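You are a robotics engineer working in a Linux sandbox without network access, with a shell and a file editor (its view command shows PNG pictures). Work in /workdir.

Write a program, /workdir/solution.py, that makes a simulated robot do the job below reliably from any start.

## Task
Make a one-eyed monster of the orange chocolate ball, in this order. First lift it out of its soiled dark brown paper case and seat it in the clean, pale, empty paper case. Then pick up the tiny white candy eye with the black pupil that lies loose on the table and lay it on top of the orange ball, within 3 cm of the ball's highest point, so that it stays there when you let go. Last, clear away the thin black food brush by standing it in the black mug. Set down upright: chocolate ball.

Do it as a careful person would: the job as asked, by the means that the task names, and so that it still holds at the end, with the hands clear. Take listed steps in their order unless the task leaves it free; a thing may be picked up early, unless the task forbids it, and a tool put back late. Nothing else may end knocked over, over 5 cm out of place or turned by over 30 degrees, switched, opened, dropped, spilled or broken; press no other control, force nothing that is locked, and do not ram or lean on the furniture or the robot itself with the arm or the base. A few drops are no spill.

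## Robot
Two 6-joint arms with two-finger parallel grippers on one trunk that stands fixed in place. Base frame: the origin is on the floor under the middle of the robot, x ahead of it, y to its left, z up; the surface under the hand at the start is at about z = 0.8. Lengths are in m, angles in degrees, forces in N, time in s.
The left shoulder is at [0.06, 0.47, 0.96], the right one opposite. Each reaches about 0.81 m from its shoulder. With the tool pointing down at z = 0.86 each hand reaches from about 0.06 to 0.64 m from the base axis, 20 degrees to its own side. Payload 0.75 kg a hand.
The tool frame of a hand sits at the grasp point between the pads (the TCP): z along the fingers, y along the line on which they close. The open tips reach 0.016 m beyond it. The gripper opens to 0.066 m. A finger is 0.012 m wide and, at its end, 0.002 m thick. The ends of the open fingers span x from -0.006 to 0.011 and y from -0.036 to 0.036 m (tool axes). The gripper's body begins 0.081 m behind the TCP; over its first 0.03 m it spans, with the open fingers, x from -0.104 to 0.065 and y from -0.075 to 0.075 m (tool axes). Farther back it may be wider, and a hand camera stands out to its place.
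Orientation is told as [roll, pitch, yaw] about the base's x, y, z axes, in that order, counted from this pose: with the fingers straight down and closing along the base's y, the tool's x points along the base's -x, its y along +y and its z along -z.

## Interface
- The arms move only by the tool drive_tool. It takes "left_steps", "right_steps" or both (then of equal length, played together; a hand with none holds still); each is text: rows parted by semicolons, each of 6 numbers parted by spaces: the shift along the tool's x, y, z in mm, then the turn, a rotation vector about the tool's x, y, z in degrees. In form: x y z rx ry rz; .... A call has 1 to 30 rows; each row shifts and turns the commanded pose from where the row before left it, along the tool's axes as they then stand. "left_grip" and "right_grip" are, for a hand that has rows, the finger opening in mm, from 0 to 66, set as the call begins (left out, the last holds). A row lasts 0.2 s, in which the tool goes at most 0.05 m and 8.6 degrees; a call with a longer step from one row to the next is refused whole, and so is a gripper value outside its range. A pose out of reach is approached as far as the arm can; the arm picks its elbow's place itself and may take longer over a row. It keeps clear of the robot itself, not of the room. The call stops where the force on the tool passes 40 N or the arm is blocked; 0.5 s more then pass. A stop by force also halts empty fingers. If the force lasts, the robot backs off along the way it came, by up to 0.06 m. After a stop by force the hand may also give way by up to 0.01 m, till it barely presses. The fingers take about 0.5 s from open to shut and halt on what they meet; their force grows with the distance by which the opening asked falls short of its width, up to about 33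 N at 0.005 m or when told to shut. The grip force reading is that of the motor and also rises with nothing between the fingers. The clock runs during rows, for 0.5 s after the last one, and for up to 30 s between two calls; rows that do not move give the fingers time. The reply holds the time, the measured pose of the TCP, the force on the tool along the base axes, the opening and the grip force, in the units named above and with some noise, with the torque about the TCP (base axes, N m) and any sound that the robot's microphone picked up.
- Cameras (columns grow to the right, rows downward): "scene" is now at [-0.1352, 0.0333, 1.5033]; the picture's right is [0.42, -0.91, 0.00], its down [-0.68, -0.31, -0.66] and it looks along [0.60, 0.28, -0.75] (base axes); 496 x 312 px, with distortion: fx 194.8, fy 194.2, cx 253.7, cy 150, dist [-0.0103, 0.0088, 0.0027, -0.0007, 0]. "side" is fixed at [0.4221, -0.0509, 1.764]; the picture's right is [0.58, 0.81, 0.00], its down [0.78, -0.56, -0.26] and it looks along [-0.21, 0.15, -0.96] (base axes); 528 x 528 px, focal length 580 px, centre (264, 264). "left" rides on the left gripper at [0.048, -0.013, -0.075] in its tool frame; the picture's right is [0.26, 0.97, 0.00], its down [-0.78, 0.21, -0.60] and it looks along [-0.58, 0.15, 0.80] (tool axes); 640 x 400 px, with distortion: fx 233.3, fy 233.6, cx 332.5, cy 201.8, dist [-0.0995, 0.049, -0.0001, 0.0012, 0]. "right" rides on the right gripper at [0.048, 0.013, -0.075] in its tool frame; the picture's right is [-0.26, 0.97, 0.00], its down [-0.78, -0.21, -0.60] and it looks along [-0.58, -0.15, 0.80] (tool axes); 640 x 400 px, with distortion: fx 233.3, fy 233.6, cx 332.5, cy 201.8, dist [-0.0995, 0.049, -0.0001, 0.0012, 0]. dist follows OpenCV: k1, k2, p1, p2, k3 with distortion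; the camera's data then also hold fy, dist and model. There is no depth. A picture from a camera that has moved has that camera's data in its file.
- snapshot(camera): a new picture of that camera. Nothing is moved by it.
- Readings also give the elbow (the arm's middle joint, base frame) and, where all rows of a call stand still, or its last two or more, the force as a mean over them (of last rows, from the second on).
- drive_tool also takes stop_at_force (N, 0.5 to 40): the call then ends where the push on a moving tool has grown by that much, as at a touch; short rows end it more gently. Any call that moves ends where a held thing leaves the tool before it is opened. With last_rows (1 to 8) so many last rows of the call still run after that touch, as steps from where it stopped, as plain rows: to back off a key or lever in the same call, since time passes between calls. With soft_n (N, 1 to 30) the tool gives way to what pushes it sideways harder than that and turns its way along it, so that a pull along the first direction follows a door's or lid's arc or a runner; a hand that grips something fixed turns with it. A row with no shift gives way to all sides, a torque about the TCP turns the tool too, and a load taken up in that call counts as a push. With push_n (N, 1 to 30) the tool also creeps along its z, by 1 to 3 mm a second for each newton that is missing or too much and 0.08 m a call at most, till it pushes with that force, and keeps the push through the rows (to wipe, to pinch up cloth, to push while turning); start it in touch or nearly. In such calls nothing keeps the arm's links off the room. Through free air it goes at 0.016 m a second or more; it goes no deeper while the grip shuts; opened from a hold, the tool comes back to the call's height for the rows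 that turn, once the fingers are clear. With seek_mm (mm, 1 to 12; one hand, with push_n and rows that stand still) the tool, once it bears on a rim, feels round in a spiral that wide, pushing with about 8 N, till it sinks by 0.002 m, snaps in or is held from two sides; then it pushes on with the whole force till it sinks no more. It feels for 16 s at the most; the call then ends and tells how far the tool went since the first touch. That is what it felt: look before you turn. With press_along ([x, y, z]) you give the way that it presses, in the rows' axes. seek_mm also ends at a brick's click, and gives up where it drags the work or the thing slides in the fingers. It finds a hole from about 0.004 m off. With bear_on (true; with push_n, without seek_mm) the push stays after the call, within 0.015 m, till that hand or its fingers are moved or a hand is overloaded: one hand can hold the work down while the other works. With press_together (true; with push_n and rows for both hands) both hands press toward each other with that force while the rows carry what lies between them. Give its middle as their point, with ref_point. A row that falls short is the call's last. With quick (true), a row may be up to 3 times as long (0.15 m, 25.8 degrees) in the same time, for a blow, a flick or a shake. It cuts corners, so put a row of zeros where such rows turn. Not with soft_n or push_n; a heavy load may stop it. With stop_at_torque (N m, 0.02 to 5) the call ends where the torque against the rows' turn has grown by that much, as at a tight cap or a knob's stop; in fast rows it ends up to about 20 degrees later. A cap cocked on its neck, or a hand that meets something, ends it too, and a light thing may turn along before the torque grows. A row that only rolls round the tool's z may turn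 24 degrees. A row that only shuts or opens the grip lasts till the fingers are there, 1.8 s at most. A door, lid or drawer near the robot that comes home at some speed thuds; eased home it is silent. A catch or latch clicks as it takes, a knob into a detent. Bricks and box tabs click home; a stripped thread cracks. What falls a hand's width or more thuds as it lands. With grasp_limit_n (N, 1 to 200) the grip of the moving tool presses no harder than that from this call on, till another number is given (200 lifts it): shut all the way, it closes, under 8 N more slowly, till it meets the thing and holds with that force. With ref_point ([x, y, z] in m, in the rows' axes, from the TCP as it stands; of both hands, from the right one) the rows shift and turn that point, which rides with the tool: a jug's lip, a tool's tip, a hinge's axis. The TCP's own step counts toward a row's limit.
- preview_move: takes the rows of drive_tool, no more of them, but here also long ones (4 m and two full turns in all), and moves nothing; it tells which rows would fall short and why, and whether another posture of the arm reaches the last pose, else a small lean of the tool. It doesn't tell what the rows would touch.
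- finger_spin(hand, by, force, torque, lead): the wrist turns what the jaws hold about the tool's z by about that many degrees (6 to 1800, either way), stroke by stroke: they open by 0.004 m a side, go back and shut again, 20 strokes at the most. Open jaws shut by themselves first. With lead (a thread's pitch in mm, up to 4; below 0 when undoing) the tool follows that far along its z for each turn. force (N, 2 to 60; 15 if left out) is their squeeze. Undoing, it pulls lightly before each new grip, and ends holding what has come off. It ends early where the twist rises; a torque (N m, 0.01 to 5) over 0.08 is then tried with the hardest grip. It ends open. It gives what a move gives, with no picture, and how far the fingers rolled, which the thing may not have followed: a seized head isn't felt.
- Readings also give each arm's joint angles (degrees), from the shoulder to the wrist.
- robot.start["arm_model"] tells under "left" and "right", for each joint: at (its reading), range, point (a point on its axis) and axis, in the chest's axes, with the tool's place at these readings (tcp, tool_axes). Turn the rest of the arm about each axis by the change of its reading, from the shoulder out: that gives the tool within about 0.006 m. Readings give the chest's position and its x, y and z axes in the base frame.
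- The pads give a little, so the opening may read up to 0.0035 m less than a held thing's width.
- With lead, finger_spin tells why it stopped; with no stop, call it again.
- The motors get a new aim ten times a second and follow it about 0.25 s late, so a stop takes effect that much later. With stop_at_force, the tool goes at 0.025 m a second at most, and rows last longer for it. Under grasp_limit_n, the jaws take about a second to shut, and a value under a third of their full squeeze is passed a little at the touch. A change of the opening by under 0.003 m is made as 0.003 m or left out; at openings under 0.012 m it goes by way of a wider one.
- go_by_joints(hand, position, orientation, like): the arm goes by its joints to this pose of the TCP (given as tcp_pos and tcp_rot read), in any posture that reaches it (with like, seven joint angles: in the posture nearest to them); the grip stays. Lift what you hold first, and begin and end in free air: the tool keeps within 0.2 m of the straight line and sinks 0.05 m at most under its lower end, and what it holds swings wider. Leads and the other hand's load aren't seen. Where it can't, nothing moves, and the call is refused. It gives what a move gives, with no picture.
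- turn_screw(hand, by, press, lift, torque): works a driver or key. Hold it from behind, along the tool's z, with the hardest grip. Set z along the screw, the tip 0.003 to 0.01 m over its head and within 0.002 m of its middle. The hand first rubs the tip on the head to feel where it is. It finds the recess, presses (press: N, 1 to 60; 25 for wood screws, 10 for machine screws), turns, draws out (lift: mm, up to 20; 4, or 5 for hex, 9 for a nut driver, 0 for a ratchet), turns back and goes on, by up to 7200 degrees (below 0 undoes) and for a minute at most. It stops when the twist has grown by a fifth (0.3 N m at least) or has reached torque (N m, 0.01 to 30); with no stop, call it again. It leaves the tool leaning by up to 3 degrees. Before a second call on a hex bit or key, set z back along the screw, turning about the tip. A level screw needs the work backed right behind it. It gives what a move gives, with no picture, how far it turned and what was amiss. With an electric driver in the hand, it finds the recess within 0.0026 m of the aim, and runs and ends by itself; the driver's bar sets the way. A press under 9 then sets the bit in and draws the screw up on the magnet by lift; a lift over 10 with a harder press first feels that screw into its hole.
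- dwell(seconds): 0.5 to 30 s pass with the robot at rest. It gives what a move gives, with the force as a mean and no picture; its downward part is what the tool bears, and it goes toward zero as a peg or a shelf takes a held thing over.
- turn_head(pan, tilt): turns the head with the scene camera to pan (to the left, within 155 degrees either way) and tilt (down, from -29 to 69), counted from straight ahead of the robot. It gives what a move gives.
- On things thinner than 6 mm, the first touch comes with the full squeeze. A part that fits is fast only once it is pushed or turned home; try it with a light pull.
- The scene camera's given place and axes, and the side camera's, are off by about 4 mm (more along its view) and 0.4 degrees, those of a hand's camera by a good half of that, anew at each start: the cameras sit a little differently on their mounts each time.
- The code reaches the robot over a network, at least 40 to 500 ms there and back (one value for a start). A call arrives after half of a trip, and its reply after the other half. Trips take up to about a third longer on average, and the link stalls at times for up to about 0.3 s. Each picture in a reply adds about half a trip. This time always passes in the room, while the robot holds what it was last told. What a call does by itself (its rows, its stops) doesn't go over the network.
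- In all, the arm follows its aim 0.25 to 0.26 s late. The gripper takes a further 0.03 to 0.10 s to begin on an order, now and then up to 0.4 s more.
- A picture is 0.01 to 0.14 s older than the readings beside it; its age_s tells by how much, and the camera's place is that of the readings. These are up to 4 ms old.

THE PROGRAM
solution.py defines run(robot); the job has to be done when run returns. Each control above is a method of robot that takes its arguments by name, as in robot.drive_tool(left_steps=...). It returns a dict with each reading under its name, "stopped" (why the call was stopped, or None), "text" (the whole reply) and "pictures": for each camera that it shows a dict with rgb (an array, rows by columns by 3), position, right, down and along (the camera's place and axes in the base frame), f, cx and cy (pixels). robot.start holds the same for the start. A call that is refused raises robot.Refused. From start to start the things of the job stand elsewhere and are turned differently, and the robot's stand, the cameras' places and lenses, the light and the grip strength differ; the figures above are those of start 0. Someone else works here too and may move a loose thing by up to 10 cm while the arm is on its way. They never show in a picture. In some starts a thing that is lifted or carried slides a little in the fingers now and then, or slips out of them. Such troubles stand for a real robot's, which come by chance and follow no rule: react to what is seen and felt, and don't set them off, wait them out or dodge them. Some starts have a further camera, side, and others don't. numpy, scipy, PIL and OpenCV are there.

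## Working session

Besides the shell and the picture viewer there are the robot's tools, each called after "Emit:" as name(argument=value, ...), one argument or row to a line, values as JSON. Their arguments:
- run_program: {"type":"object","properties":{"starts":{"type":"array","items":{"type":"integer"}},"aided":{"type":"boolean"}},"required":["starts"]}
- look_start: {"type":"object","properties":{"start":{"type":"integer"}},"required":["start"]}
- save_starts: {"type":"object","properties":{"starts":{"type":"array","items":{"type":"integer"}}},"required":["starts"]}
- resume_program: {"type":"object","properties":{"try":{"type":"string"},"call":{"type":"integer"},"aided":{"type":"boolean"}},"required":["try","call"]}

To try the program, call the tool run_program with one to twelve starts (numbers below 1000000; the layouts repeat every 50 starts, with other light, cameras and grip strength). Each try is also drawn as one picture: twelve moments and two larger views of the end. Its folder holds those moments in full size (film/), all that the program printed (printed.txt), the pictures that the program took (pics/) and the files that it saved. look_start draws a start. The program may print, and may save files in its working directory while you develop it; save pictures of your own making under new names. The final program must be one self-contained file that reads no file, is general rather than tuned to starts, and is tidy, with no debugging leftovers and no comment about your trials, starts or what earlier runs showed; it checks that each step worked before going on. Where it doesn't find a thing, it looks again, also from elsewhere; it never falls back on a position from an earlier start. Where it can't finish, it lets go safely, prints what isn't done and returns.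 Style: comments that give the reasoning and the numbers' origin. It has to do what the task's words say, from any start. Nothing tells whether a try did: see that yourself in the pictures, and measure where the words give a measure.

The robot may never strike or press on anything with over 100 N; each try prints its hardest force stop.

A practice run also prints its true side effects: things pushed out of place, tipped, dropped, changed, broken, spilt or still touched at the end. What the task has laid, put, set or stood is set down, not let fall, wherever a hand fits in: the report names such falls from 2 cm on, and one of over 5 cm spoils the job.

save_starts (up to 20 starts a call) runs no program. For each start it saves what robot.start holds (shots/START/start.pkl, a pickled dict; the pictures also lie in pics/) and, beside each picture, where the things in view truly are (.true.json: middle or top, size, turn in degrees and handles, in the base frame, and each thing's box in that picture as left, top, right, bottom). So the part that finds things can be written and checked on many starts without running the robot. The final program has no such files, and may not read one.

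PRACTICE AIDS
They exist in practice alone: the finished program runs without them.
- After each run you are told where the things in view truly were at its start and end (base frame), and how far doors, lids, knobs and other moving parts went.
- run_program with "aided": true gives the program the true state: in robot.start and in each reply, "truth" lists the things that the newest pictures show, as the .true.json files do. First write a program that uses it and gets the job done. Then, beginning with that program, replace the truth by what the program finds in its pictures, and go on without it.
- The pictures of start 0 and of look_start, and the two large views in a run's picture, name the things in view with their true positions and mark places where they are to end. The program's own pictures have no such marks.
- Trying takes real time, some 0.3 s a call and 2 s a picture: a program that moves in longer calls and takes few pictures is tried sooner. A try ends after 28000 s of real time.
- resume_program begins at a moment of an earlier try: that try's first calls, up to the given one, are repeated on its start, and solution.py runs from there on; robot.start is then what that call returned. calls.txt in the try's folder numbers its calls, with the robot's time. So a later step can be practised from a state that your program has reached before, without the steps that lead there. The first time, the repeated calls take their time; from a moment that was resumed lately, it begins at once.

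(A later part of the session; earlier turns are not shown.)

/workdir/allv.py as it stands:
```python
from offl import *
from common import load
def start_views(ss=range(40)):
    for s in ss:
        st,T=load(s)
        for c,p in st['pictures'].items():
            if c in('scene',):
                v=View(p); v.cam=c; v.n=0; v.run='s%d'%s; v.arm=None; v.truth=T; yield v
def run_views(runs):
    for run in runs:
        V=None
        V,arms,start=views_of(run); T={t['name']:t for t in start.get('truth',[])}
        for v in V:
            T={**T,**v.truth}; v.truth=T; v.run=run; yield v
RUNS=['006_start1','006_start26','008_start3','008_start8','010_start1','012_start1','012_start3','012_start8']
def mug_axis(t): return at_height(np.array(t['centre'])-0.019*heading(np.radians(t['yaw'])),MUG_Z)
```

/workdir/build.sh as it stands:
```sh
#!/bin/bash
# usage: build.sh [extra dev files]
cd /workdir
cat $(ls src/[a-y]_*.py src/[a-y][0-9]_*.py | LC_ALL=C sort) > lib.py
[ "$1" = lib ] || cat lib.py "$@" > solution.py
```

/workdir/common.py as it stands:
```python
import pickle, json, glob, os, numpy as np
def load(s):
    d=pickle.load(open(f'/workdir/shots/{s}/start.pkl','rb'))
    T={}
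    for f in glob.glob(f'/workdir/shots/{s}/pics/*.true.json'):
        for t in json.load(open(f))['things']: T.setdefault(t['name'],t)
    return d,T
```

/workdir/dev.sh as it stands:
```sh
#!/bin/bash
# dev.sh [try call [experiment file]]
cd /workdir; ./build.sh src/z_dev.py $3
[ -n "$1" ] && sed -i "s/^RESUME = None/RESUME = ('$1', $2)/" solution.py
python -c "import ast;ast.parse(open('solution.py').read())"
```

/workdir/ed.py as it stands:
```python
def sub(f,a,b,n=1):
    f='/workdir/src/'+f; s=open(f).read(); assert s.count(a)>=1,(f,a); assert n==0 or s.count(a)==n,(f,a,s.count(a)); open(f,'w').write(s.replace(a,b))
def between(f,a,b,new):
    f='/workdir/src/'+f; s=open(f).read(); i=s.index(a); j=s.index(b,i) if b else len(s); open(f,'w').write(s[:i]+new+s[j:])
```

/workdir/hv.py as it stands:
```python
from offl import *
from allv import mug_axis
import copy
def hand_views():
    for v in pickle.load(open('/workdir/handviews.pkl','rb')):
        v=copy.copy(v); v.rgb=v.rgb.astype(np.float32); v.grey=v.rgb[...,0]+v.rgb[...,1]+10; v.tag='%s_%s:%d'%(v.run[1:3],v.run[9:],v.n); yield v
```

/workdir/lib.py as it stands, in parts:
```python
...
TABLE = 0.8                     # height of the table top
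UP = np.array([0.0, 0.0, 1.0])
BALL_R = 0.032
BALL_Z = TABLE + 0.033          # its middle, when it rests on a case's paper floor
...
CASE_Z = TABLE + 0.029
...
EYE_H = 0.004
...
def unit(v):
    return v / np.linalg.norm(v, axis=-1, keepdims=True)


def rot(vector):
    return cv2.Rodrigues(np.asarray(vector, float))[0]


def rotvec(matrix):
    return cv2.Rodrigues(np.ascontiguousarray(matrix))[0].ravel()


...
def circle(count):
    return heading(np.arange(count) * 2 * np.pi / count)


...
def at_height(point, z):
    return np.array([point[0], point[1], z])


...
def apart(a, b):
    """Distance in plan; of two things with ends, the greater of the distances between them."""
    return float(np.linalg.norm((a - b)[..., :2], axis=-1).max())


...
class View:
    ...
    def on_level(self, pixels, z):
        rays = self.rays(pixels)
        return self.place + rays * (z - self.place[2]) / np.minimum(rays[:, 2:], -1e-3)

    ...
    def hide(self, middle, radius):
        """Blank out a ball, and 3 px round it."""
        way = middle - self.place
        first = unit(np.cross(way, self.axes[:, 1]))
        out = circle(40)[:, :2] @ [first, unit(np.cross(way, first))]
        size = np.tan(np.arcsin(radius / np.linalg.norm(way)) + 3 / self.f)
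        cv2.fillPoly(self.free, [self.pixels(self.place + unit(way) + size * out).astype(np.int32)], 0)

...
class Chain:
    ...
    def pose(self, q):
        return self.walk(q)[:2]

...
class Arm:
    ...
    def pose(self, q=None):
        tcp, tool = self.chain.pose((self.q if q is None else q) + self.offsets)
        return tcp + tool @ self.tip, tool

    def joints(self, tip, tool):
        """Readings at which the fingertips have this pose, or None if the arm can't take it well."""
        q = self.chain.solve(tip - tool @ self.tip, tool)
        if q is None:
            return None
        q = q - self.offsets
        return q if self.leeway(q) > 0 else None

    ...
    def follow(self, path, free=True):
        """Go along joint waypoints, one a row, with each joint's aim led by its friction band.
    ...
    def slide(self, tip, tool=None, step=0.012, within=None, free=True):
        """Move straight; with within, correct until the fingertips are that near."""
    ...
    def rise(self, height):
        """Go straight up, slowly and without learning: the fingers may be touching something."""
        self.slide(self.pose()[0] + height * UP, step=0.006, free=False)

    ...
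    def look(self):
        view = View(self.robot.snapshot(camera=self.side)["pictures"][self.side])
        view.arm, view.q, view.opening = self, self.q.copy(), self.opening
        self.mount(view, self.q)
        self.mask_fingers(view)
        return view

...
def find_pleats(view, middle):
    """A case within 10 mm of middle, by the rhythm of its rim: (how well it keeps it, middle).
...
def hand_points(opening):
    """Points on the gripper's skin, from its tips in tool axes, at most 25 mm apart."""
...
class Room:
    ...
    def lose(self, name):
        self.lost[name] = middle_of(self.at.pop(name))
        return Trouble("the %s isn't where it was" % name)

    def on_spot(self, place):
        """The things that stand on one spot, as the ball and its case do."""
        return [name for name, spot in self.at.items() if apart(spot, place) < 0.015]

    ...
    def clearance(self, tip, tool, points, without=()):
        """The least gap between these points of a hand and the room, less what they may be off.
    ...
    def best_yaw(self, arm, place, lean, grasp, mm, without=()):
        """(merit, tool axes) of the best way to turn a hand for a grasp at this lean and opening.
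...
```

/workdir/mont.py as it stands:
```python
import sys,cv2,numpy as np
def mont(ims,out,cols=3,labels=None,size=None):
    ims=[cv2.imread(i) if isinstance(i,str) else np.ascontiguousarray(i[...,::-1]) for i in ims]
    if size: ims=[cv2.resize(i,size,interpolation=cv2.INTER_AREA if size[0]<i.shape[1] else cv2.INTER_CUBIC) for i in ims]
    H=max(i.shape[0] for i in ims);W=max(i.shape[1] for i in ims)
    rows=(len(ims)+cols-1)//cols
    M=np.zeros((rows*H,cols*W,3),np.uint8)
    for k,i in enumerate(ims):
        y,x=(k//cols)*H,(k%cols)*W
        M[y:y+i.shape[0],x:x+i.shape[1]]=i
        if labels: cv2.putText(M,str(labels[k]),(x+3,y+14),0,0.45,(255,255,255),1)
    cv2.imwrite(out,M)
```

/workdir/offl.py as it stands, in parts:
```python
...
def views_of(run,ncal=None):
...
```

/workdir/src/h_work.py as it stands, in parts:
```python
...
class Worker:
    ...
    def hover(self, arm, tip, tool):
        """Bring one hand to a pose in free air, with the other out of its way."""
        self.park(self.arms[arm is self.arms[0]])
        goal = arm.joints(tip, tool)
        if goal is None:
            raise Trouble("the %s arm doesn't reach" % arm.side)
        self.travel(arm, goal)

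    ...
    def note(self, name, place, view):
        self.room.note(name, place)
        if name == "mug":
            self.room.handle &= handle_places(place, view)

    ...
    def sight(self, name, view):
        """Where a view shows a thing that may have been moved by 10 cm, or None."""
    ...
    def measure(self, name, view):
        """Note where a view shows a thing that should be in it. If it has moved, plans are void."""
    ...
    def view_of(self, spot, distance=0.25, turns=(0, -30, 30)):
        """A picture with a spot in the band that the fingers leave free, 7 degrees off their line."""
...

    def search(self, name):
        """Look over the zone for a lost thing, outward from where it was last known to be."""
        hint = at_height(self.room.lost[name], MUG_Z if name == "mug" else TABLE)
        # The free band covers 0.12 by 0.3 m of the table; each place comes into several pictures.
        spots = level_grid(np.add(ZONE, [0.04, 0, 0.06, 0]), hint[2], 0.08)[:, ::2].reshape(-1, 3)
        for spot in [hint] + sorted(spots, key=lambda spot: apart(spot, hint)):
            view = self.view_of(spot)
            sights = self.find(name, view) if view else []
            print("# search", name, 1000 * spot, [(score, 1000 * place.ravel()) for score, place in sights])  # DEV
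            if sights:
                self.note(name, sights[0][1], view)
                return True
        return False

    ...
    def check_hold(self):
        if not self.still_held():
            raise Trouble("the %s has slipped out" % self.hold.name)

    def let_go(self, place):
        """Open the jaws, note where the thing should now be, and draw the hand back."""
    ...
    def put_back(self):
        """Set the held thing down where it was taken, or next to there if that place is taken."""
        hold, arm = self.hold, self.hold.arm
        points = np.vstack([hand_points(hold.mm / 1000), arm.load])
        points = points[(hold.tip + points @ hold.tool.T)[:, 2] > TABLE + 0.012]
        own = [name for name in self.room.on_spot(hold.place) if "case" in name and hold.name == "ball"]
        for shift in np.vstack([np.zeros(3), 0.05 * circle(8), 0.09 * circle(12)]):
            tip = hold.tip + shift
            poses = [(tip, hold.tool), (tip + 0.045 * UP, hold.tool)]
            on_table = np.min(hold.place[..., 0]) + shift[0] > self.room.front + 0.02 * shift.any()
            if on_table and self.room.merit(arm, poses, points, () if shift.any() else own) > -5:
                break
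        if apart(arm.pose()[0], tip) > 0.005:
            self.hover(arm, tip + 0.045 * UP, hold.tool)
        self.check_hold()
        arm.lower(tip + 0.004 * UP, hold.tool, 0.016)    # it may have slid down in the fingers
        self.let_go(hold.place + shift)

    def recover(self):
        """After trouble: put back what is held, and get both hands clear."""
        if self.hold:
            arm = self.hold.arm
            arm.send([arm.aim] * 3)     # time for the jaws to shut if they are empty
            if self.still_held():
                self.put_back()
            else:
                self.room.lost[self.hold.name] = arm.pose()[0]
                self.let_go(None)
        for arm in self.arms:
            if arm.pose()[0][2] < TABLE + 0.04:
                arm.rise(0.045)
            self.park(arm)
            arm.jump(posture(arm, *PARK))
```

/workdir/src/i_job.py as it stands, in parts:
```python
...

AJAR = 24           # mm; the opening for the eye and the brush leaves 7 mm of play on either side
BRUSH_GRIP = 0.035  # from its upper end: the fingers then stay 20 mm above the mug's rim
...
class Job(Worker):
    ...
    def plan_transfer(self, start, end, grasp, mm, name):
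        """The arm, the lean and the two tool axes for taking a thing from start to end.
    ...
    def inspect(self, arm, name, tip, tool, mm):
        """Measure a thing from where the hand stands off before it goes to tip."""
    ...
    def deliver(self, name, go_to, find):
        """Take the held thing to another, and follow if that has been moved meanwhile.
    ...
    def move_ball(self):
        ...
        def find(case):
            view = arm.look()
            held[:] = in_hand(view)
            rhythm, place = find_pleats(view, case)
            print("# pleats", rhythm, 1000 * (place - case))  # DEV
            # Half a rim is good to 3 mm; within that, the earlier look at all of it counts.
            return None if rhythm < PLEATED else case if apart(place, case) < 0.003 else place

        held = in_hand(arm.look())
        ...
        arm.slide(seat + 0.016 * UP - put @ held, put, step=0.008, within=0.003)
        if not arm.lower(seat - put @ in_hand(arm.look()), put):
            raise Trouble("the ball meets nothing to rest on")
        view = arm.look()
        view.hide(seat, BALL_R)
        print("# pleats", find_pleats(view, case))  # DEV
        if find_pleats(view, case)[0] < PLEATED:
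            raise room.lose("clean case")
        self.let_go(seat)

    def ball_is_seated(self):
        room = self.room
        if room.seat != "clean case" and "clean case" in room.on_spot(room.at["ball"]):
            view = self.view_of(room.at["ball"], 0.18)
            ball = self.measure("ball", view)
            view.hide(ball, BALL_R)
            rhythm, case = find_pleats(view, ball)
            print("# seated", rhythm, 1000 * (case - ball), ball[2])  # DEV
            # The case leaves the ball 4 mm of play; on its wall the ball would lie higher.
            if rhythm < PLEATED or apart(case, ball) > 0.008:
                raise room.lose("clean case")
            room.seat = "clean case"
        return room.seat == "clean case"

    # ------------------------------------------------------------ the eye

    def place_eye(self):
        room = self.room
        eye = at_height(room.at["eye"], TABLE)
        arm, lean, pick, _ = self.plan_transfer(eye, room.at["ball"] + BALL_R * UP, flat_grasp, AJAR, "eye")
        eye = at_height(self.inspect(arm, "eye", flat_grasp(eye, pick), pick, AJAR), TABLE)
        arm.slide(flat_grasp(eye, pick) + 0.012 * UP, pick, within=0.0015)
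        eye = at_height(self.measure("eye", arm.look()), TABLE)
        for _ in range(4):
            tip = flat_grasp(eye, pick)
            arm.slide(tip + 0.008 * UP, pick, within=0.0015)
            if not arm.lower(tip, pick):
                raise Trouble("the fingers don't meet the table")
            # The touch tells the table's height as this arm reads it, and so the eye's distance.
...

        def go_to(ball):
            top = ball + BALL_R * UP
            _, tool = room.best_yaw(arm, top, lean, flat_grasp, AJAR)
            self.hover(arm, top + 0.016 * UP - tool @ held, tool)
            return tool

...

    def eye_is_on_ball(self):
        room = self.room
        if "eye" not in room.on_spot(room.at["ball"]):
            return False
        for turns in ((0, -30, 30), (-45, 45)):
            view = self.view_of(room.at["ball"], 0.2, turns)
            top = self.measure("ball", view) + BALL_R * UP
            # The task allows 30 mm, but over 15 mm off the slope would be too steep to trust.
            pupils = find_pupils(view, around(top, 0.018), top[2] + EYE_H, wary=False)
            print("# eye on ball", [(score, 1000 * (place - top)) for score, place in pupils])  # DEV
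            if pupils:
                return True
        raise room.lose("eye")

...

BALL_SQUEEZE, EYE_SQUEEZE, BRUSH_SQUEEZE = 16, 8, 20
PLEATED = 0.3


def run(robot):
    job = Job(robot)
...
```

```bash
cd /workdir; cat > t43.py <<'E'
# eye holds in slip starts: where the hand was, where the eye went
import sys,glob,pickle,numpy as np
np.set_printoptions(precision=0,suppress=True,linewidth=200)
for d in sys.argv[1:]:
    start,log=pickle.load(open('runs/'+d+'/log.pkl','rb')); T={}; hold=None; want=False
    for n,(name,kw,r) in enumerate([('s',{},start)]+log):
        if not isinstance(r,dict): continue
        for t in r.get('truth',[]):
            T[t['name']]=t
            if want and t['name']=='candy eye':
                want=False; c=np.array(t['centre'])*1000
                print('    eye',n,c,'tilt %.0f'%t['tilt'],'to cases',[int(np.linalg.norm(c[:2]-1000*np.array(T[k]['centre'][:2]))) for k in ('paper case','soiled paper case')])
        h='left' if 'left_steps' in kw or kw.get('hand')=='left' else 'right'
        g=kw.get(h+'_grip')
        if g==0 and kw.get('grasp_limit_n',99)<12 and not hold: hold=r['t']; print(d,'grip',n,np.array(r[h+'_tcp_pos'])*1000); continue
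        if hold and name=='drive_tool' and (r['stopped'] or r[h+'_opening']<0.006 or g):
            print('    end',n,'%.1f s'%(r['t']-hold),np.array(r[h+'_tcp_pos'])*1000,(r['stopped'] or '')[:30],g,r.get('sound','')); hold=None; want=True
E
ls runs | tr '\n' ' '; python t43.py 016_start13 016_start15 016_start19 015_start3 012_start3 008_start3 2>&1 | head -60
```

```text
003_start0 004_start0 005_start1 005_start26 005_start3 005_start8 006_start1 006_start26 006_start3 006_start8 007_start3 008_start3 008_start8 009_start8 010_start1 010_start8 011_start8 012_start1 012_start3 012_start8 013_start1 013_start2 013_start4 013_start5 014_start4 015_start1 015_start10 015_start11 015_start12 015_start3 015_start6 015_start7 015_start9 016_start13 016_start14 016_start15 016_start16 016_start17 016_start18 016_start19 016_start20 016_start21 016_start22 016_start13 grip 91 [309. -77. 816.]
    end 93 4.2 s [481.  38. 900.] stopped in row 10 (left hand): None 
    eye 94 [478. -57. 802.] tilt 0 to cases [87, 36]
016_start15 grip 103 [296.  40. 818.]
    end 105 3.1 s [324.  37. 886.] stopped in row 8 (left hand):  None 
    eye 106 [412.  -5. 802.] tilt 180 to cases [96, 39]
016_start19 grip 130 [ 307. -122.  821.]
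    end 132 5.4 s [370. -52. 901.] stopped in row 12 (right hand) None 
    eye 133 [365. -20. 802.] tilt 180 to cases [73, 95]
015_start3 grip 95 [ 243. -114.  822.]
    end 98 4.9 s [ 254. -120.  910.] stopped in row 6 (left hand):  None 
    eye 99 [ 250. -112.  802.] tilt 0 to cases [233, 181]
015_start3 grip 131 [ 246. -116.  822.]
    end 142 16.8 s [396.  66. 886.] stopped in row 3 (left hand):  None 
    eye 143 [423.  31. 805.] tilt 103 to cases [46, 121]
012_start3 grip 49 [431. -90. 842.]
    end 53 9.9 s [403.  61. 881.] stopped in row 22 (right hand) None 
    eye 54 [ 249. -105.  802.] tilt 0 to cases [247, 176]
012_start3 grip 85 [ 476. -127.  845.]
    end 101 21.8 s [396.  94. 846.]  66 
    eye 102 [ 249. -105.  802.] tilt 0 to cases [249, 161]
012_start3 grip 213 [ 246. -108.  822.]
    end 226 18.2 s [393.  93. 886.]  24 
    eye 227 [394.  97. 867.] tilt 5 to cases [1, 243]
008_start3 grip 45 [431. -90. 841.]
    end 57 17.1 s [398.  68. 853.]  66 
    eye 58 [ 249. -105.  802.] tilt 0 to cases [229, 181]
008_start3 grip 73 [ 242. -116.  821.]
    end 78 7.9 s [375.  60. 954.] stopped in row 9 (left hand):  None 
```

```bash
cd /workdir; python lg.py 016_start19 44 70 | cut -c1-200; grep -v touch runs/016_start19/out.txt | sed -n 8,32p | cut -c1-160
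```

```text
44 104.3 r 8 [426.  -84.8 848.3] F [1.8 2.5 6.2] o 66.1 0.1    
46 106.9 r 4 [425.5 -84.4 847.8] F [0.8 0.9 6.9] o 61.9 15.6 0   
47 108.3 r 2 [425.6 -84.4 847.8] F [-0.8 -0.5  5.8] o 61.9 16.0    
49 113.3 r 16 [416.5  74.9 884.9] F [-13.1 -21.4  -2.1] o 61.9 15.5    chocolate[421  70 869 -80   1] 
51 116.2 r 6 [416.3  75.3 863.5] F [1.5 2.2 4.8] o 61.9 15.5    chocolate[421  70 848 -79   1] 
53 119.2 r 7 [416.5  76.4 850.1] F [2.  2.6 5.1] o 61.9 15.3    chocolate[421  71 834 -79   0] 
54 120.7 r 3 [416.7  77.1 848.9] F [5.6 8.1 7.3] o 61.9 15.6    chocolate[422  72 833 -79   0] 
55 122.2 r 3 [416.9  77.4 848.9] F [5.1 7.2 4. ] o 61.9 15.5    chocolate[422  72 833 -79   1] 
56 123.8 r 3 [417.   77.8 848.8] F [-4.1 -4.8 10.8] o 61.9 16.4    chocolate[422  73 833 -79   1] 
57 125.1 r 2 [417.   77.8 848.8] F [-3.9 -5.5  4. ] o 61.9 15.9    
58   snap  chocolate[422  72 833 -79   1]
59 127.4 r 3 [416.9  77.8 848.8] F [-4.6 -7.3 11.1] o 61.9 15.8    
60 130.8 r 12 [427.  -83.5 889.7] F [ 5.3  6.5 -7.4] o 61.9 15.8    chocolate[431 -88 875 -90   1] paper cas[435   6 814 153   0] 
61 134.2 r 12 [426.3 -84.6 856.1] F [0.7 2.  5.2] o 61.9 15.6    chocolate[431 -90 834 -90   1] 
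62 135.7 r 3 [426.7 -84.3 855.1] F [-1.3 -0.9  6.6] o 61.9 15.6    chocolate[431 -89 833 -90   1] 
63 137.2 r 3 [427.4 -83.7 855.3] F [ 0.1 -0.3  9. ] o 61.9 14.9    chocolate[432 -89 833 -90   1] 
64 138.7 r 3 [427.8 -83.3 855.3] F [ 1.1  0.  11.4] o 61.9 15.7    chocolate[432 -88 833 -90   0] 
65 140.0 r 2 [427.7 -83.5 855.3] F [ 0.6 -0.9  5.1] o 61.9 15.7    
66 141.9 r 4 [426.5 -84.4 853.9] F [-1.  -1.8  3.9] o 66.1 0.1 66   chocolate[432 -89 833 -90   0] 
67 145.1 r 11 [426.6 -85.3 898.4] F [-0.2  0.5 -8.7] o 66.1 0.2    
68 149.3 r 16 [ 305.  -348.8 1061.7] F [8.5 6.9 2.6] o 66.1 0.1    
69 150.5 r 1 [ 304.5 -349.4 1060.6] F [-6.4 -4.  -4.4] o 66.1 0.0    
70 151.7 l 1 [ 292.   450.2 1067. ] F [ 0.2 -1.9  3.7] o 66.1 0.1    
 34 # plan ball right 29.999999999999996 0.6858407346410207
 36 # sight clean case [array([0.04, 2.45, 0.  ])]
 37 # sight mug [array([-9., -1.,  0.])]
 37 # mug contrast 0.8482470168416685
 39 # sight ball [array([-2.84, -1.68,  1.78]), array([-2.84, -1.68,  1.78]), array([-2.8 , -1.64,  1.75])]
 40 # sight mug [array([-9.,  0.,  0.])]
 40 # mug contrast 0.8439932382485662
 42 # sight ball [array([-0.23,  0.83,  1.1 ]), array([-0.24,  0.83,  1.1 ]), array([-0.23,  0.83,  1.1 ])]
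 44 # miss [1.11 0.25 0.91]
 47 # grip ball 0.0619 16.0
 48 # in hand [ 1.07 -0.18 -5.57] 0.0619 16.0
 50 # in hand [ 0.97 -0.07 -5.21] 0.0619 15.5
 50 # pleats 0.31091383802327355 [ 1.9 -2.3  0. ]
 52 # in hand [ 1.24  0.04 -5.74] 0.0619 15.5
 58 # pleats (np.float64(0.25693156770718184), array([0.42, 0.07, 0.83]))
 58 Trouble: the clean case isn't where it was
 72 # search clean case [422.51  67.38 800.  ] [(np.float64(0.6166666666666667), array([434.85,   1.58, 829.  ]))]
 72 # plan ball right 14.999999999999998 0.8136953927039325
 75 # sight clean case [array([1.45, 1.55, 0.  ])]
 76 # sight mug [array([-9., -1.,  0.])]
 76 # mug contrast 0.8135606601839869
 78 # sight ball [array([ 2.47,  0.6 , -0.38]), array([ 2.47,  0.6 , -0.39]), array([ 2.47,  0.6 , -0.39])]
 79 # sight mug [array([-9., -1.,  0.])]
 79 # mug contrast 0.8413651075254394
 82 # sight ball [array([0.06, 0.96, 0.65]), array([0.06, 0.96, 0.65]), array([0.06, 0.97, 0.65])]
```

```bash
cd /workdir; python - <<'E'
from common import load
from mont import mont
ims=[];lab=[]
for s in (3,13,15,19,23,24):
    st,T=load(s); ims.append(st['pictures']['scene']['rgb']); lab.append(str(s))
mont(ims,'pics/a.png',3,labels=lab,size=(560,352))
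E
grep -h "pleats\|seated" runs/01[3-6]*/out.txt | sed 's/np.float64//; s/[(,]/ /g' | awk '{printf "%s:%.2f ", substr($3,1,1), $4}'
```

```text
p:0.45 p:0.48 s:0.59 p:0.46 p:0.40 s:0.39 p:0.74 p:0.52 s:0.37 p:0.67 p:0.44 s:0.44 p:0.74 p:0.52 s:0.37 p:0.44 p:0.50 s:0.53 p:0.39 p:0.36 s:0.55 p:0.52 p:0.41 s:0.53 p:0.50 p:0.37 s:0.55 p:0.51 p:0.54 s:0.77 p:0.50 p:0.41 s:0.55 p:0.34 p:0.47 s:0.60 p:0.48 p:0.48 s:0.46 p:0.48 p:0.41 s:0.59 p:0.46 p:0.47 s:0.61 p:0.47 p:0.40 s:0.43 p:0.40 p:0.55 s:0.63 p:0.42 p:0.45 s:0.69 p:0.56 p:0.50 s:0.58 p:0.31 p:0.26 p:0.43 p:0.47 s:0.57 p:0.53 p:0.58 s:0.54 p:0.30 p:0.63 s:0.56 p:0.58 p:0.44 s:0.41 
```

View /workdir/pics/a.png

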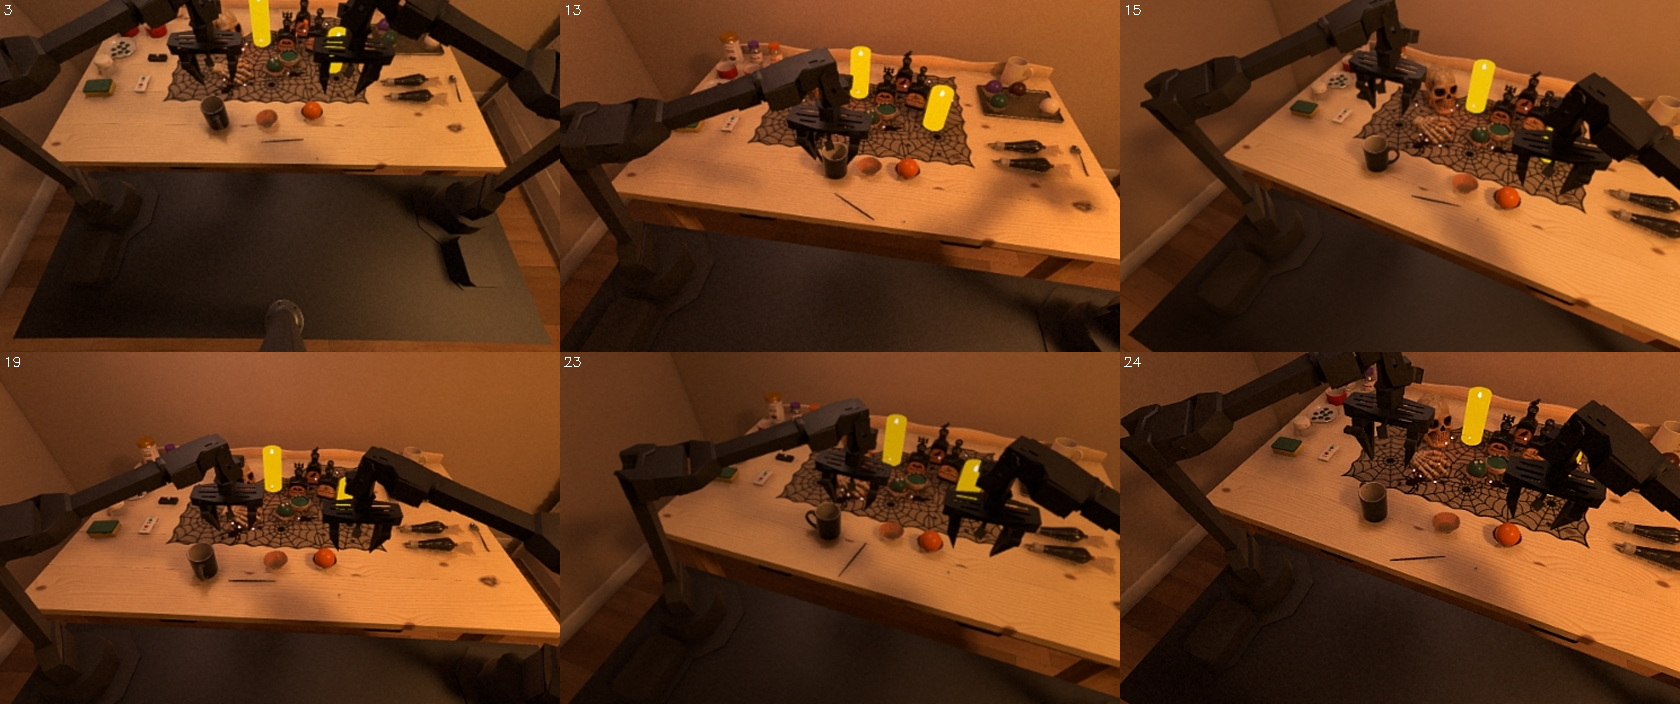

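```bash
cd /workdir; ./build.sh lib; cat > t44.py <<'E'
from hv import *
rng=np.random.default_rng(0); vals=[]; lace=[]
for v in hand_views():
    if v.place[2]>1.0: continue
    T=v.truth
    cs=[np.array(T[k]['centre']) for k in ('paper case','soiled paper case') if k in T]
    for k in range(3):
        m=v.on_level(np.array([[rng.uniform(200,440),rng.uniform(120,300)]]),CASE_Z)[0]
        if np.linalg.norm(m-v.place)>0.17 or any(apart(m,c)<0.03 for c in cs): continue
        w=copy.copy(v); w.free=v.free.copy(); w.hide(at_height(m,BALL_Z+rng.choice([0,0.04])),BALL_R)
        (lace if m[0]>0.5 else vals).append(find_pleats(w,m)[0])
for a in (vals,lace): print(len(a),np.percentile(a,[50,90,99,100]).round(2))
E
timeout 500 python t44.py
```

```text
164 [0.14 0.2  0.31 0.5 ]
15 [0.16 0.21 0.31 0.32]
```

```bash
cd /workdir; cat > e40.py <<'E'
from ed import *
sub('src/i_job.py','''        view = arm.look()
        view.hide(seat, BALL_R)
        print("# pleats", find_pleats(view, case))  # DEV
        if find_pleats(view, case)[0] < PLEATED:
            raise room.lose("clean case")
        self.let_go(seat)
''','''        self.let_go(seat)
''')
sub('src/i_job.py','''            # Half a rim is good to 3 mm; within that, the earlier look at all of it counts.
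            return None if rhythm < PLEATED else case if apart(place, case) < 0.003 else place
''','''            if rhythm < 0.24:       # a rim that the ball half hides has 0.3 or more, wood up to 0.2
                return None
            # Half a rim is good to 3 mm; within that, the earlier look at all of it counts.
            return case if apart(place, case) < 0.003 else place
''')
between('src/i_job.py','    def ball_is_seated(self):','    # ------------------------------------------------------------ the eye','''    def ball_is_seated(self):
        room = self.room
        if room.seat == "clean case" or "clean case" not in room.on_spot(room.at["ball"]):
            return room.seat == "clean case"
        for view in self.views_of(room.at["ball"], 0.18):
            ball = self.measure("ball", view)
            view.hide(ball, BALL_R)
            rhythm, case = find_pleats(view, ball)
            print("# seated", rhythm, 1000 * (case - ball), ball[2])  # DEV
            # The case leaves the ball 4 mm of play. Lace, too, stays under this much rhythm.
            if rhythm > 0.32 and apart(case, ball) < 0.008:
                room.seat = "clean case"
                return True
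        raise room.lose("clean case")

''')
sub('src/i_job.py','''BALL_SQUEEZE, EYE_SQUEEZE, BRUSH_SQUEEZE = 16, 8, 20
PLEATED = 0.3


''','')
sub('src/i_job.py','''AJAR = 24 ''','''BALL_SQUEEZE, EYE_SQUEEZE, BRUSH_SQUEEZE = 16, 8, 20     # N
AJAR = 24 ''')
sub('src/i_job.py','''        for turns in ((0, -30, 30), (-45, 45)):
            view = self.view_of(room.at["ball"], 0.2, turns)
''','''        for view in self.views_of(room.at["ball"], 0.2):
''')
sub('src/i_job.py','''        for turns in ((0, -30, 30), (-45, 45)):
            view = self.view_of(room.at["mug"], 0.22, turns)
''','''        for view in self.views_of(room.at["mug"], 0.22):
''')
sub('src/h_work.py','''    def search(self, name):
''','''    def views_of(self, spot, distance):
        """Pictures of a spot from up to three sides, each taken only when it is asked for."""
        for turns in ((0, -20, 20), (45, 60), (-45, -60)):
            view = self.view_of(spot, distance, turns)
            if view:
                yield view

    def search(self, name):
''')
sub('src/h_work.py','''        if apart(arm.pose()[0], tip) > 0.005:
            self.hover''','''        if apart(arm.pose()[0], tip) > 0.005:
            # Up first: the load may be down in a case that is no longer counted on.
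            arm.rise(max(tip[2] + 0.045 - arm.pose()[0][2], 0))
            self.hover''')
sub('src/i_job.py','''        arm, lean, pick, _ = self.plan_transfer(eye, room.at["ball"] + BALL_R * UP, flat_grasp, AJAR, "eye")
''','''        arm, lean, pick, put = self.plan_transfer(eye, room.at["ball"] + BALL_R * UP, flat_grasp, AJAR, "eye")
        # Seen from where the eye will be let go, the ball's place shares the arm's errors there.
        ball = self.inspect(arm, "ball", room.at["ball"] + BALL_R * UP, put, AJAR)
        arm.slide(ball + (BALL_R + 0.015) * UP, put)
        self.measure("ball", arm.look())
''')
between('src/i_job.py','''        def go_to(ball):
            top = ball''','''    def eye_is_on_ball''','''        def release_point(ball, tool):
            # Fingers that touch the ball would rock it as they open, and it would throw the eye off
            # as it rocks back. So they stop 3 mm short, more than the ball's height may be off.
            return ball + (BALL_R + 0.003) * UP - tool @ held

        def go_to(ball):
            _, tool = room.best_yaw(arm, ball + BALL_R * UP, lean, flat_grasp, AJAR)
            self.carry_low(arm, release_point(ball, tool), tool)
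            return tool

        ball, put = self.deliver("ball", go_to, lambda _: self.sight("ball", arm.look()))
        room.note("ball", ball)
        tip = release_point(ball, put)
        for _ in range(4):
            print("# over ball", 1000 * (arm.pose()[0] - tip))  # DEV
            if abs(arm.pose()[0][2] - tip[2]) < 0.002 and apart(arm.pose()[0], tip) < 0.004:
                break
            arm.slide(tip, put, step=0.005, free=False)
        self.check_hold()
        self.let_go(ball + (BALL_R + EYE_H) * UP)

    def carry_low(self, arm, tip, tool):
        """Carry the eye along the table, round what is in the way, and up only next to the ball.

        Only the last 4 mm of the fingers hold it. Should it slip out, it drops flat from down
        there, whereas from higher up it would tumble and roll away.
        """
        room, (here, now) = self.room, arm.pose()
        points, turn = np.vstack([hand_points(arm.opening), arm.load]), rotvec(tool @ now.T)
        start = at_height(here, max(self.hold.tip[2], TABLE + 0.002) + 0.012)   # 5 mm over the brush
        routes = []
        for aside, bow in itertools.product(0.065 * circle(12), (0, 0.04, -0.04, 0.08, -0.08)):
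            way = at_height(tip + aside, start[2]) - start
            parts = np.linspace(0, 1, int(np.hypot(np.linalg.norm(way), 2.2 * bow) / 0.02) + 2)
            across = bow * unit(np.cross(UP, way))
            routes.append([(start + part * way + np.sin(np.pi * part) * across, rot(turn * part) @ now)
                           for part in parts]
                          + [(tip + share * aside + z * UP, tool)
                             for share, z in ((1, -0.025), (0.9, 0.004), (0.45, 0.008), (0, 0.006), (0, 0.001))])
        for route in sorted(routes, key=len):
            if all(place[0] >= min(room.front + 0.03, start[0]) and room.clearance(place, axes, points) > 0.002
                   for place, axes in route[:-1]):
                path = [arm.joints(*pose) for pose in route]
                if all(q is not None for q in path):
                    print("# low route", len(path))  # DEV
                    return arm.follow(path)
        self.hover(arm, tip + 0.012 * UP, tool)

''')
sub('src/h_work.py','''                self.room.lost[self.hold.name] = arm.pose()[0]
                self.let_go(None)
''','''                name, tip = self.hold.name, arm.pose()[0]
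                self.room.lost[name] = tip
                # An eye that slipped out over the ball may lie just where it belongs.
                on_top = name == "eye" and "ball" in self.room.on_spot(tip)
                self.let_go(tip if on_top else None)
''')
E
python e40.py && ./dev.sh; cat ed.py | head -20
```

```text
def sub(f,a,b,n=1):
    f='/workdir/src/'+f; s=open(f).read(); assert s.count(a)>=1,(f,a); assert n==0 or s.count(a)==n,(f,a,s.count(a)); open(f,'w').write(s.replace(a,b))
def between(f,a,b,new):
    f='/workdir/src/'+f; s=open(f).read(); i=s.index(a); j=s.index(b,i) if b else len(s); open(f,'w').write(s[:i]+new+s[j:])Traceback (most recent call last):
  File "/workdir/e40.py", line 2, in <module>
    sub('src/i_job.py','''        view = arm.look()
    ~~~^^^^^^^^^^^^^^^^^^^^^^^^^^^^^^^^^^^^^^^^^^^^
            view.hide(seat, BALL_R)
            ^^^^^^^^^^^^^^^^^^^^^^^
    ...<4 lines>...
    ''','''        self.let_go(seat)
    ^^^^^^^^^^^^^^^^^^^^^^^^^^^^^^^^
    ''')
    ^^^^
  File "/workdir/ed.py", line 2, in sub
    f='/workdir/src/'+f; s=open(f).read(); assert s.count(a)>=1,(f,a); assert n==0 or s.count(a)==n,(f,a,s.count(a)); open(f,'w').write(s.replace(a,b))
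                           ~~~~^^^
FileNotFoundError: [Errno 2] No such file or directory: '/workdir/src/src/i_job.py'
```

Emit:
run_program(
  starts=[3,13,15,19],
  aided=true,
)

```text
start 3: the program ran to its end; ended at 257 s after 143 calls; force stops 0; side effects: none; picture: runs/017_start3/film.png
truly, at the start (base frame, m): chocolate bomb middle [0.43, -0.09, 0.833], turned -90.0 degrees; paper case middle [0.397, 0.07, 0.814], turned 30.0 degrees; candy eye middle [0.249, -0.105, 0.802], turned -56.0 degrees; food brush middle [0.318, 0.017, 0.803], turned -85.0 degrees; mug middle [0.38, 0.238, 0.847], turned -156.0 degrees; soiled paper case middle [0.43, -0.09, 0.814], turned -90.0 degrees; skeleton hand ornament middle [0.648, 0.218, 0.821], turned -90.0 degrees; chocolate bomb with eyes middle [0.661, 0.053, 0.833], turned -90.0 degrees
truly, at the end (base frame, m): chocolate bomb middle [0.4, 0.07, 0.833], turned -79.0 degrees; paper case middle [0.398, 0.07, 0.814], turned 29.0 degrees; candy eye middle [0.396, 0.064, 0.866], turned -30.0 degrees; food brush middle [0.402, 0.266, 0.875], turned -109.0 degrees; mug middle [0.38, 0.238, 0.847], turned -156.0 degrees; round piping nozzle middle [0.522, -0.394, 0.814], turned -4.0 degrees; round-tip piping bag middle [0.519, -0.488, 0.82]; remote off button middle [0.566, 0.57, 0.815], slid to -0.0 (shut 0.0, open 0.002); soiled paper case middle [0.43, -0.09, 0.814], turned -90.0 degrees; candle remote middle [0.58, 0.57, 0.807], turned -90.0 degrees; grass piping nozzle middle [0.601, -0.394, 0.814], turned -177.0 degrees; remote on button middle [0.601, 0.57, 0.815], slid to -0.0 (shut 0.0, open 0.002); grass-tip piping bag middle [0.602, -0.488, 0.821]; left table drawer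 middle [0.471, 0.37, 0.683], slid to 0.0 (shut 0.0, open 0.36); right table drawer middle [0.471, -0.27, 0.683], slid to 0.0 (shut 0.0, open 0.36); sponge middle [0.545, 0.72, 0.816]
truly, parts that move: right table drawer slides from 0 (shut) to 360 (open) mm: 0 at the start, 0 to 0 on the way, 0 at the end; left table drawer slides from 0 (shut) to 360 (open) mm: 0 at the start, 0 to 0 on the way, 0 at the end; remote off button slides from 0 (shut) to 2 (open) mm: -0 at the start, -0 to -0 on the way, -0 at the end; remote on button slides from 0 (shut) to 2 (open) mm: -0 at the start, -0 to -0 on the way, -0 at the end; string lights switch slides from -12 (shut) to 0 (open) mm: -0 at the start, -0 to -0 on the way, -0 at the end
 73 Trouble: the eye isn't where it was

start 13: the program ran to its end; ended at 210 s after 120 calls; force stops 0; side effects: none; picture: runs/017_start13/film.png
truly, at the start (base frame, m): chocolate bomb middle [0.48, -0.09, 0.833], turned -90.0 degrees; paper case middle [0.476, 0.03, 0.814], turned -179.0 degrees; candy eye middle [0.303, -0.085, 0.802], turned 169.0 degrees; food brush middle [0.334, 0.063, 0.803], turned -120.0 degrees; mug middle [0.467, 0.153, 0.847], turned 66.0 degrees; soiled paper case middle [0.48, -0.09, 0.814], turned -90.0 degrees; round-tip piping bag middle [0.569, -0.488, 0.82]; teaspoon middle [0.63, -0.67, 0.807], turned 0.0 degrees
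truly, at the end (base frame, m): chocolate bomb middle [0.478, 0.029, 0.833], turned -82.0 degrees; paper case middle [0.477, 0.029, 0.814], turned -179.0 degrees; candy eye middle [0.476, 0.028, 0.867], turned -171.0 degrees; food brush middle [0.463, 0.124, 0.869], turned -61.0 degrees; mug middle [0.467, 0.153, 0.847], turned 66.0 degrees; round piping nozzle middle [0.572, -0.394, 0.814], turned -4.0 degrees; round-tip piping bag middle [0.569, -0.488, 0.82]; soiled paper case middle [0.48, -0.09, 0.814], turned -90.0 degrees; remote off button middle [0.616, 0.57, 0.815], slid to -0.0 (shut 0.0, open 0.002); grass piping nozzle middle [0.651, -0.394, 0.814], turned -177.0 degrees; candle remote middle [0.63, 0.57, 0.807], turned -90.0 degrees; right table drawer middle [0.521, -0.27, 0.683], slid to 0.0 (shut 0.0, open 0.36)
truly, parts that move: right table drawer slides from 0 (shut) to 360 (open) mm: 0 at the start, 0 to 0 on the way, 0 at the end; left table drawer slides from 0 (shut) to 360 (open) mm: 0 at the start, 0 to 0 on the way, 0 at the end; remote off button slides from 0 (shut) to 2 (open) mm: -0 at the start, -0 to -0 on the way, -0 at the end; remote on button slides from 0 (shut) to 2 (open) mm: -0 at the start, -0 to -0 on the way, -0 at the end; string lights switch slides from -12 (shut) to 0 (open) mm: -0 at the start, -0 to -0 on the way, -0 at the end

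start 15: the program ran to its end; ended at 431 s after 238 calls; force stops 0; side effects: none; picture: runs/017_start15/film.png
truly, at the start (base frame, m): chocolate bomb middle [0.43, -0.04, 0.833], turned -90.0 degrees; paper case middle [0.436, 0.088, 0.814], turned 172.0 degrees; candy eye middle [0.344, 0.017, 0.802], turned -32.0 degrees; food brush middle [0.353, 0.149, 0.803], turned 100.0 degrees; mug middle [0.418, 0.361, 0.847], turned -73.0 degrees; soiled paper case middle [0.43, -0.04, 0.814], turned -90.0 degrees
truly, at the end (base frame, m): chocolate bomb middle [0.437, 0.086, 0.833], turned -81.0 degrees; paper case middle [0.436, 0.088, 0.814], turned 172.0 degrees; candy eye middle [0.332, -0.01, 0.802], turned -13.0 degrees; food brush middle [0.353, 0.149, 0.803], turned 100.0 degrees; mug middle [0.418, 0.361, 0.847], turned -73.0 degrees; round piping nozzle middle [0.522, -0.344, 0.814], turned -4.0 degrees; round-tip piping bag middle [0.519, -0.438, 0.82]; grass piping nozzle middle [0.601, -0.344, 0.814], turned -177.0 degrees; grass-tip piping bag middle [0.602, -0.438, 0.821]; remote off button middle [0.566, 0.62, 0.815], slid to -0.0 (shut 0.0, open 0.002); soiled paper case middle [0.43, -0.04, 0.814], turned -90.0 degrees; candle remote middle [0.58, 0.62, 0.807], turned -90.0 degrees; left table drawer middle [0.471, 0.42, 0.683], slid to 0.0 (shut 0.0, open 0.36); remote on button middle [0.601, 0.62, 0.815], slid to -0.0 (shut 0.0, open 0.002); right table drawer middle [0.471, -0.22, 0.683], slid to 0.0 (shut 0.0, open 0.36)
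truly, parts that move: right table drawer slides from 0 (shut) to 360 (open) mm: 0 at the start, 0 to 0 on the way, 0 at the end; left table drawer slides from 0 (shut) to 360 (open) mm: 0 at the start, 0 to 0 on the way, 0 at the end; remote on button slides from 0 (shut) to 2 (open) mm: -0 at the start, -0 to -0 on the way, -0 at the end; remote off button slides from 0 (shut) to 2 (open) mm: -0 at the start, -0 to -0 on the way, -0 at the end; string lights switch slides from -12 (shut) to 0 (open) mm: -0 at the start, -0 to -0 on the way, -0 at the end
 86 Trouble: the left arm was stopped: stopped in row 10 (left hand): the held thing left the tool; the commanded pose is now the measured one
164 Trouble: the eye isn't where it was
234 The eye is nowhere to be seen.
234 Not done: place_eye

start 19: the program ran to its end; ended at 522 s after 233 calls; force stops 0; side effects: spare case was pushed out of place; picture: runs/017_start19/film.png
truly, at the start (base frame, m): chocolate bomb middle [0.43, -0.09, 0.833], turned -90.0 degrees; paper case middle [0.42, 0.07, 0.814], turned 166.0 degrees; candy eye middle [0.312, -0.129, 0.802], turned -104.0 degrees; food brush middle [0.351, 0.138, 0.803], turned 92.0 degrees; mug middle [0.368, 0.29, 0.847], turned -167.0 degrees; soiled paper case middle [0.43, -0.09, 0.814], turned -90.0 degrees; left eye of the bomb middle [0.655, 0.06, 0.866], turned -79.0 degrees; right eye of the bomb middle [0.663, 0.043, 0.866], turned -116.0 degrees; skeleton hand ornament middle [0.648, 0.218, 0.821], turned -90.0 degrees; chocolate bomb with eyes middle [0.661, 0.053, 0.833], turned -90.0 degrees; paper case of the bomb with eyes middle [0.662, 0.05, 0.815], turned -70.0 degrees
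truly, at the end (base frame, m): chocolate bomb middle [0.435, 0.003, 0.833], turned -85.0 degrees; paper case middle [0.434, 0.001, 0.814], turned 153.0 degrees; candy eye middle [0.302, -0.095, 0.805], turned 80.0 degrees; food brush middle [0.351, 0.138, 0.803], turned 92.0 degrees; mug middle [0.368, 0.29, 0.847], turned -167.0 degrees; round piping nozzle middle [0.522, -0.394, 0.814], turned -4.0 degrees; round-tip piping bag middle [0.519, -0.488, 0.82]; soiled paper case middle [0.429, -0.089, 0.814], turned -90.0 degrees; grass piping nozzle middle [0.601, -0.394, 0.814], turned -177.0 degrees; remote off button middle [0.566, 0.57, 0.815], slid to -0.0 (shut 0.0, open 0.002); candle remote middle [0.58, 0.57, 0.807], turned -90.0 degrees; grass-tip piping bag middle [0.602, -0.488, 0.821]; remote on button middle [0.601, 0.57, 0.815], slid to -0.0 (shut 0.0, open 0.002); right table drawer middle [0.471, -0.27, 0.683], slid to 0.0 (shut 0.0, open 0.36); left table drawer middle [0.471, 0.37, 0.683], slid to 0.0 (shut 0.0, open 0.36); sponge middle [0.545, 0.72, 0.816]
truly, parts that move: right table drawer slides from 0 (shut) to 360 (open) mm: 0 at the start, 0 to 0 on the way, 0 at the end; left table drawer slides from 0 (shut) to 360 (open) mm: 0 at the start, 0 to 0 on the way, 0 at the end; remote off button slides from 0 (shut) to 2 (open) mm: -0 at the start, -0 to -0 on the way, -0 at the end; remote on button slides from 0 (shut) to 2 (open) mm: -0 at the start, -0 to -0 on the way, -0 at the end; string lights switch slides from -12 (shut) to 0 (open) mm: -0 at the start, -0 to -0 on the way, -0 at the end
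 58 Trouble: the clean case isn't where it was
113 Trouble: the eye isn't where it was
148 Trouble: the right arm was stopped: stopped in row 11 (right hand): the held thing left the tool; the commanded pose is now the measured one
229 The eye is nowhere to be seen.
229 Not done: place_eye
```

```bash
cd /workdir; sed -i "s#'src/#'#g" e40.py; python e40.py && ./dev.sh && echo built; python t43.py 017_start3 017_start13 017_start15 017_start19; grep -v "touch\|search" runs/017_start15/out.txt | sed -n '/^ 86/,$p' | cut -c1-150 | head -20; grep "search eye" runs/017_start15/out.txt | grep -v '\[\]' | cut -c1-200 | head
```

```text
built
017_start3 grip 97 [ 260. -161.  819.]
    end 102 11.1 s [400.  67. 882.]  24 
    eye 103 [396.  64. 866.] tilt 13 to cases [6, 157]
017_start13 grip 80 [309. -78. 816.]
    end 85 7.6 s [481.  34. 883.]  24 
    eye 86 [476.  28. 867.] tilt 4 to cases [1, 118]
017_start15 grip 84 [343.  19. 818.]
    end 86 4.0 s [440.  89. 899.] stopped in row 10 (left hand): None 
    eye 87 [332. -10. 802.] tilt 180 to cases [142, 102]
017_start19 grip 146 [308. -41. 822.]
    end 148 4.9 s [374.  -5. 902.] stopped in row 11 (right hand) None 
    eye 149 [302. -95. 805.] tilt 103 to cases [163, 127]
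 86 Trouble: the left arm was stopped: stopped in row 10 (left hand): the held thing left the tool; the commanded pose is now the measured one
161 # plan eye right 35.0 0.06481462652976777
164 # sight eye []
164 Trouble: the eye isn't where it was
234 The eye is nowhere to be seen.
234 Not done: place_eye
161 # search eye [ 600. -300.  800.] [(np.float64(0.14879461169242858), array([ 589.14, -346.32,  804.  ]))]
```

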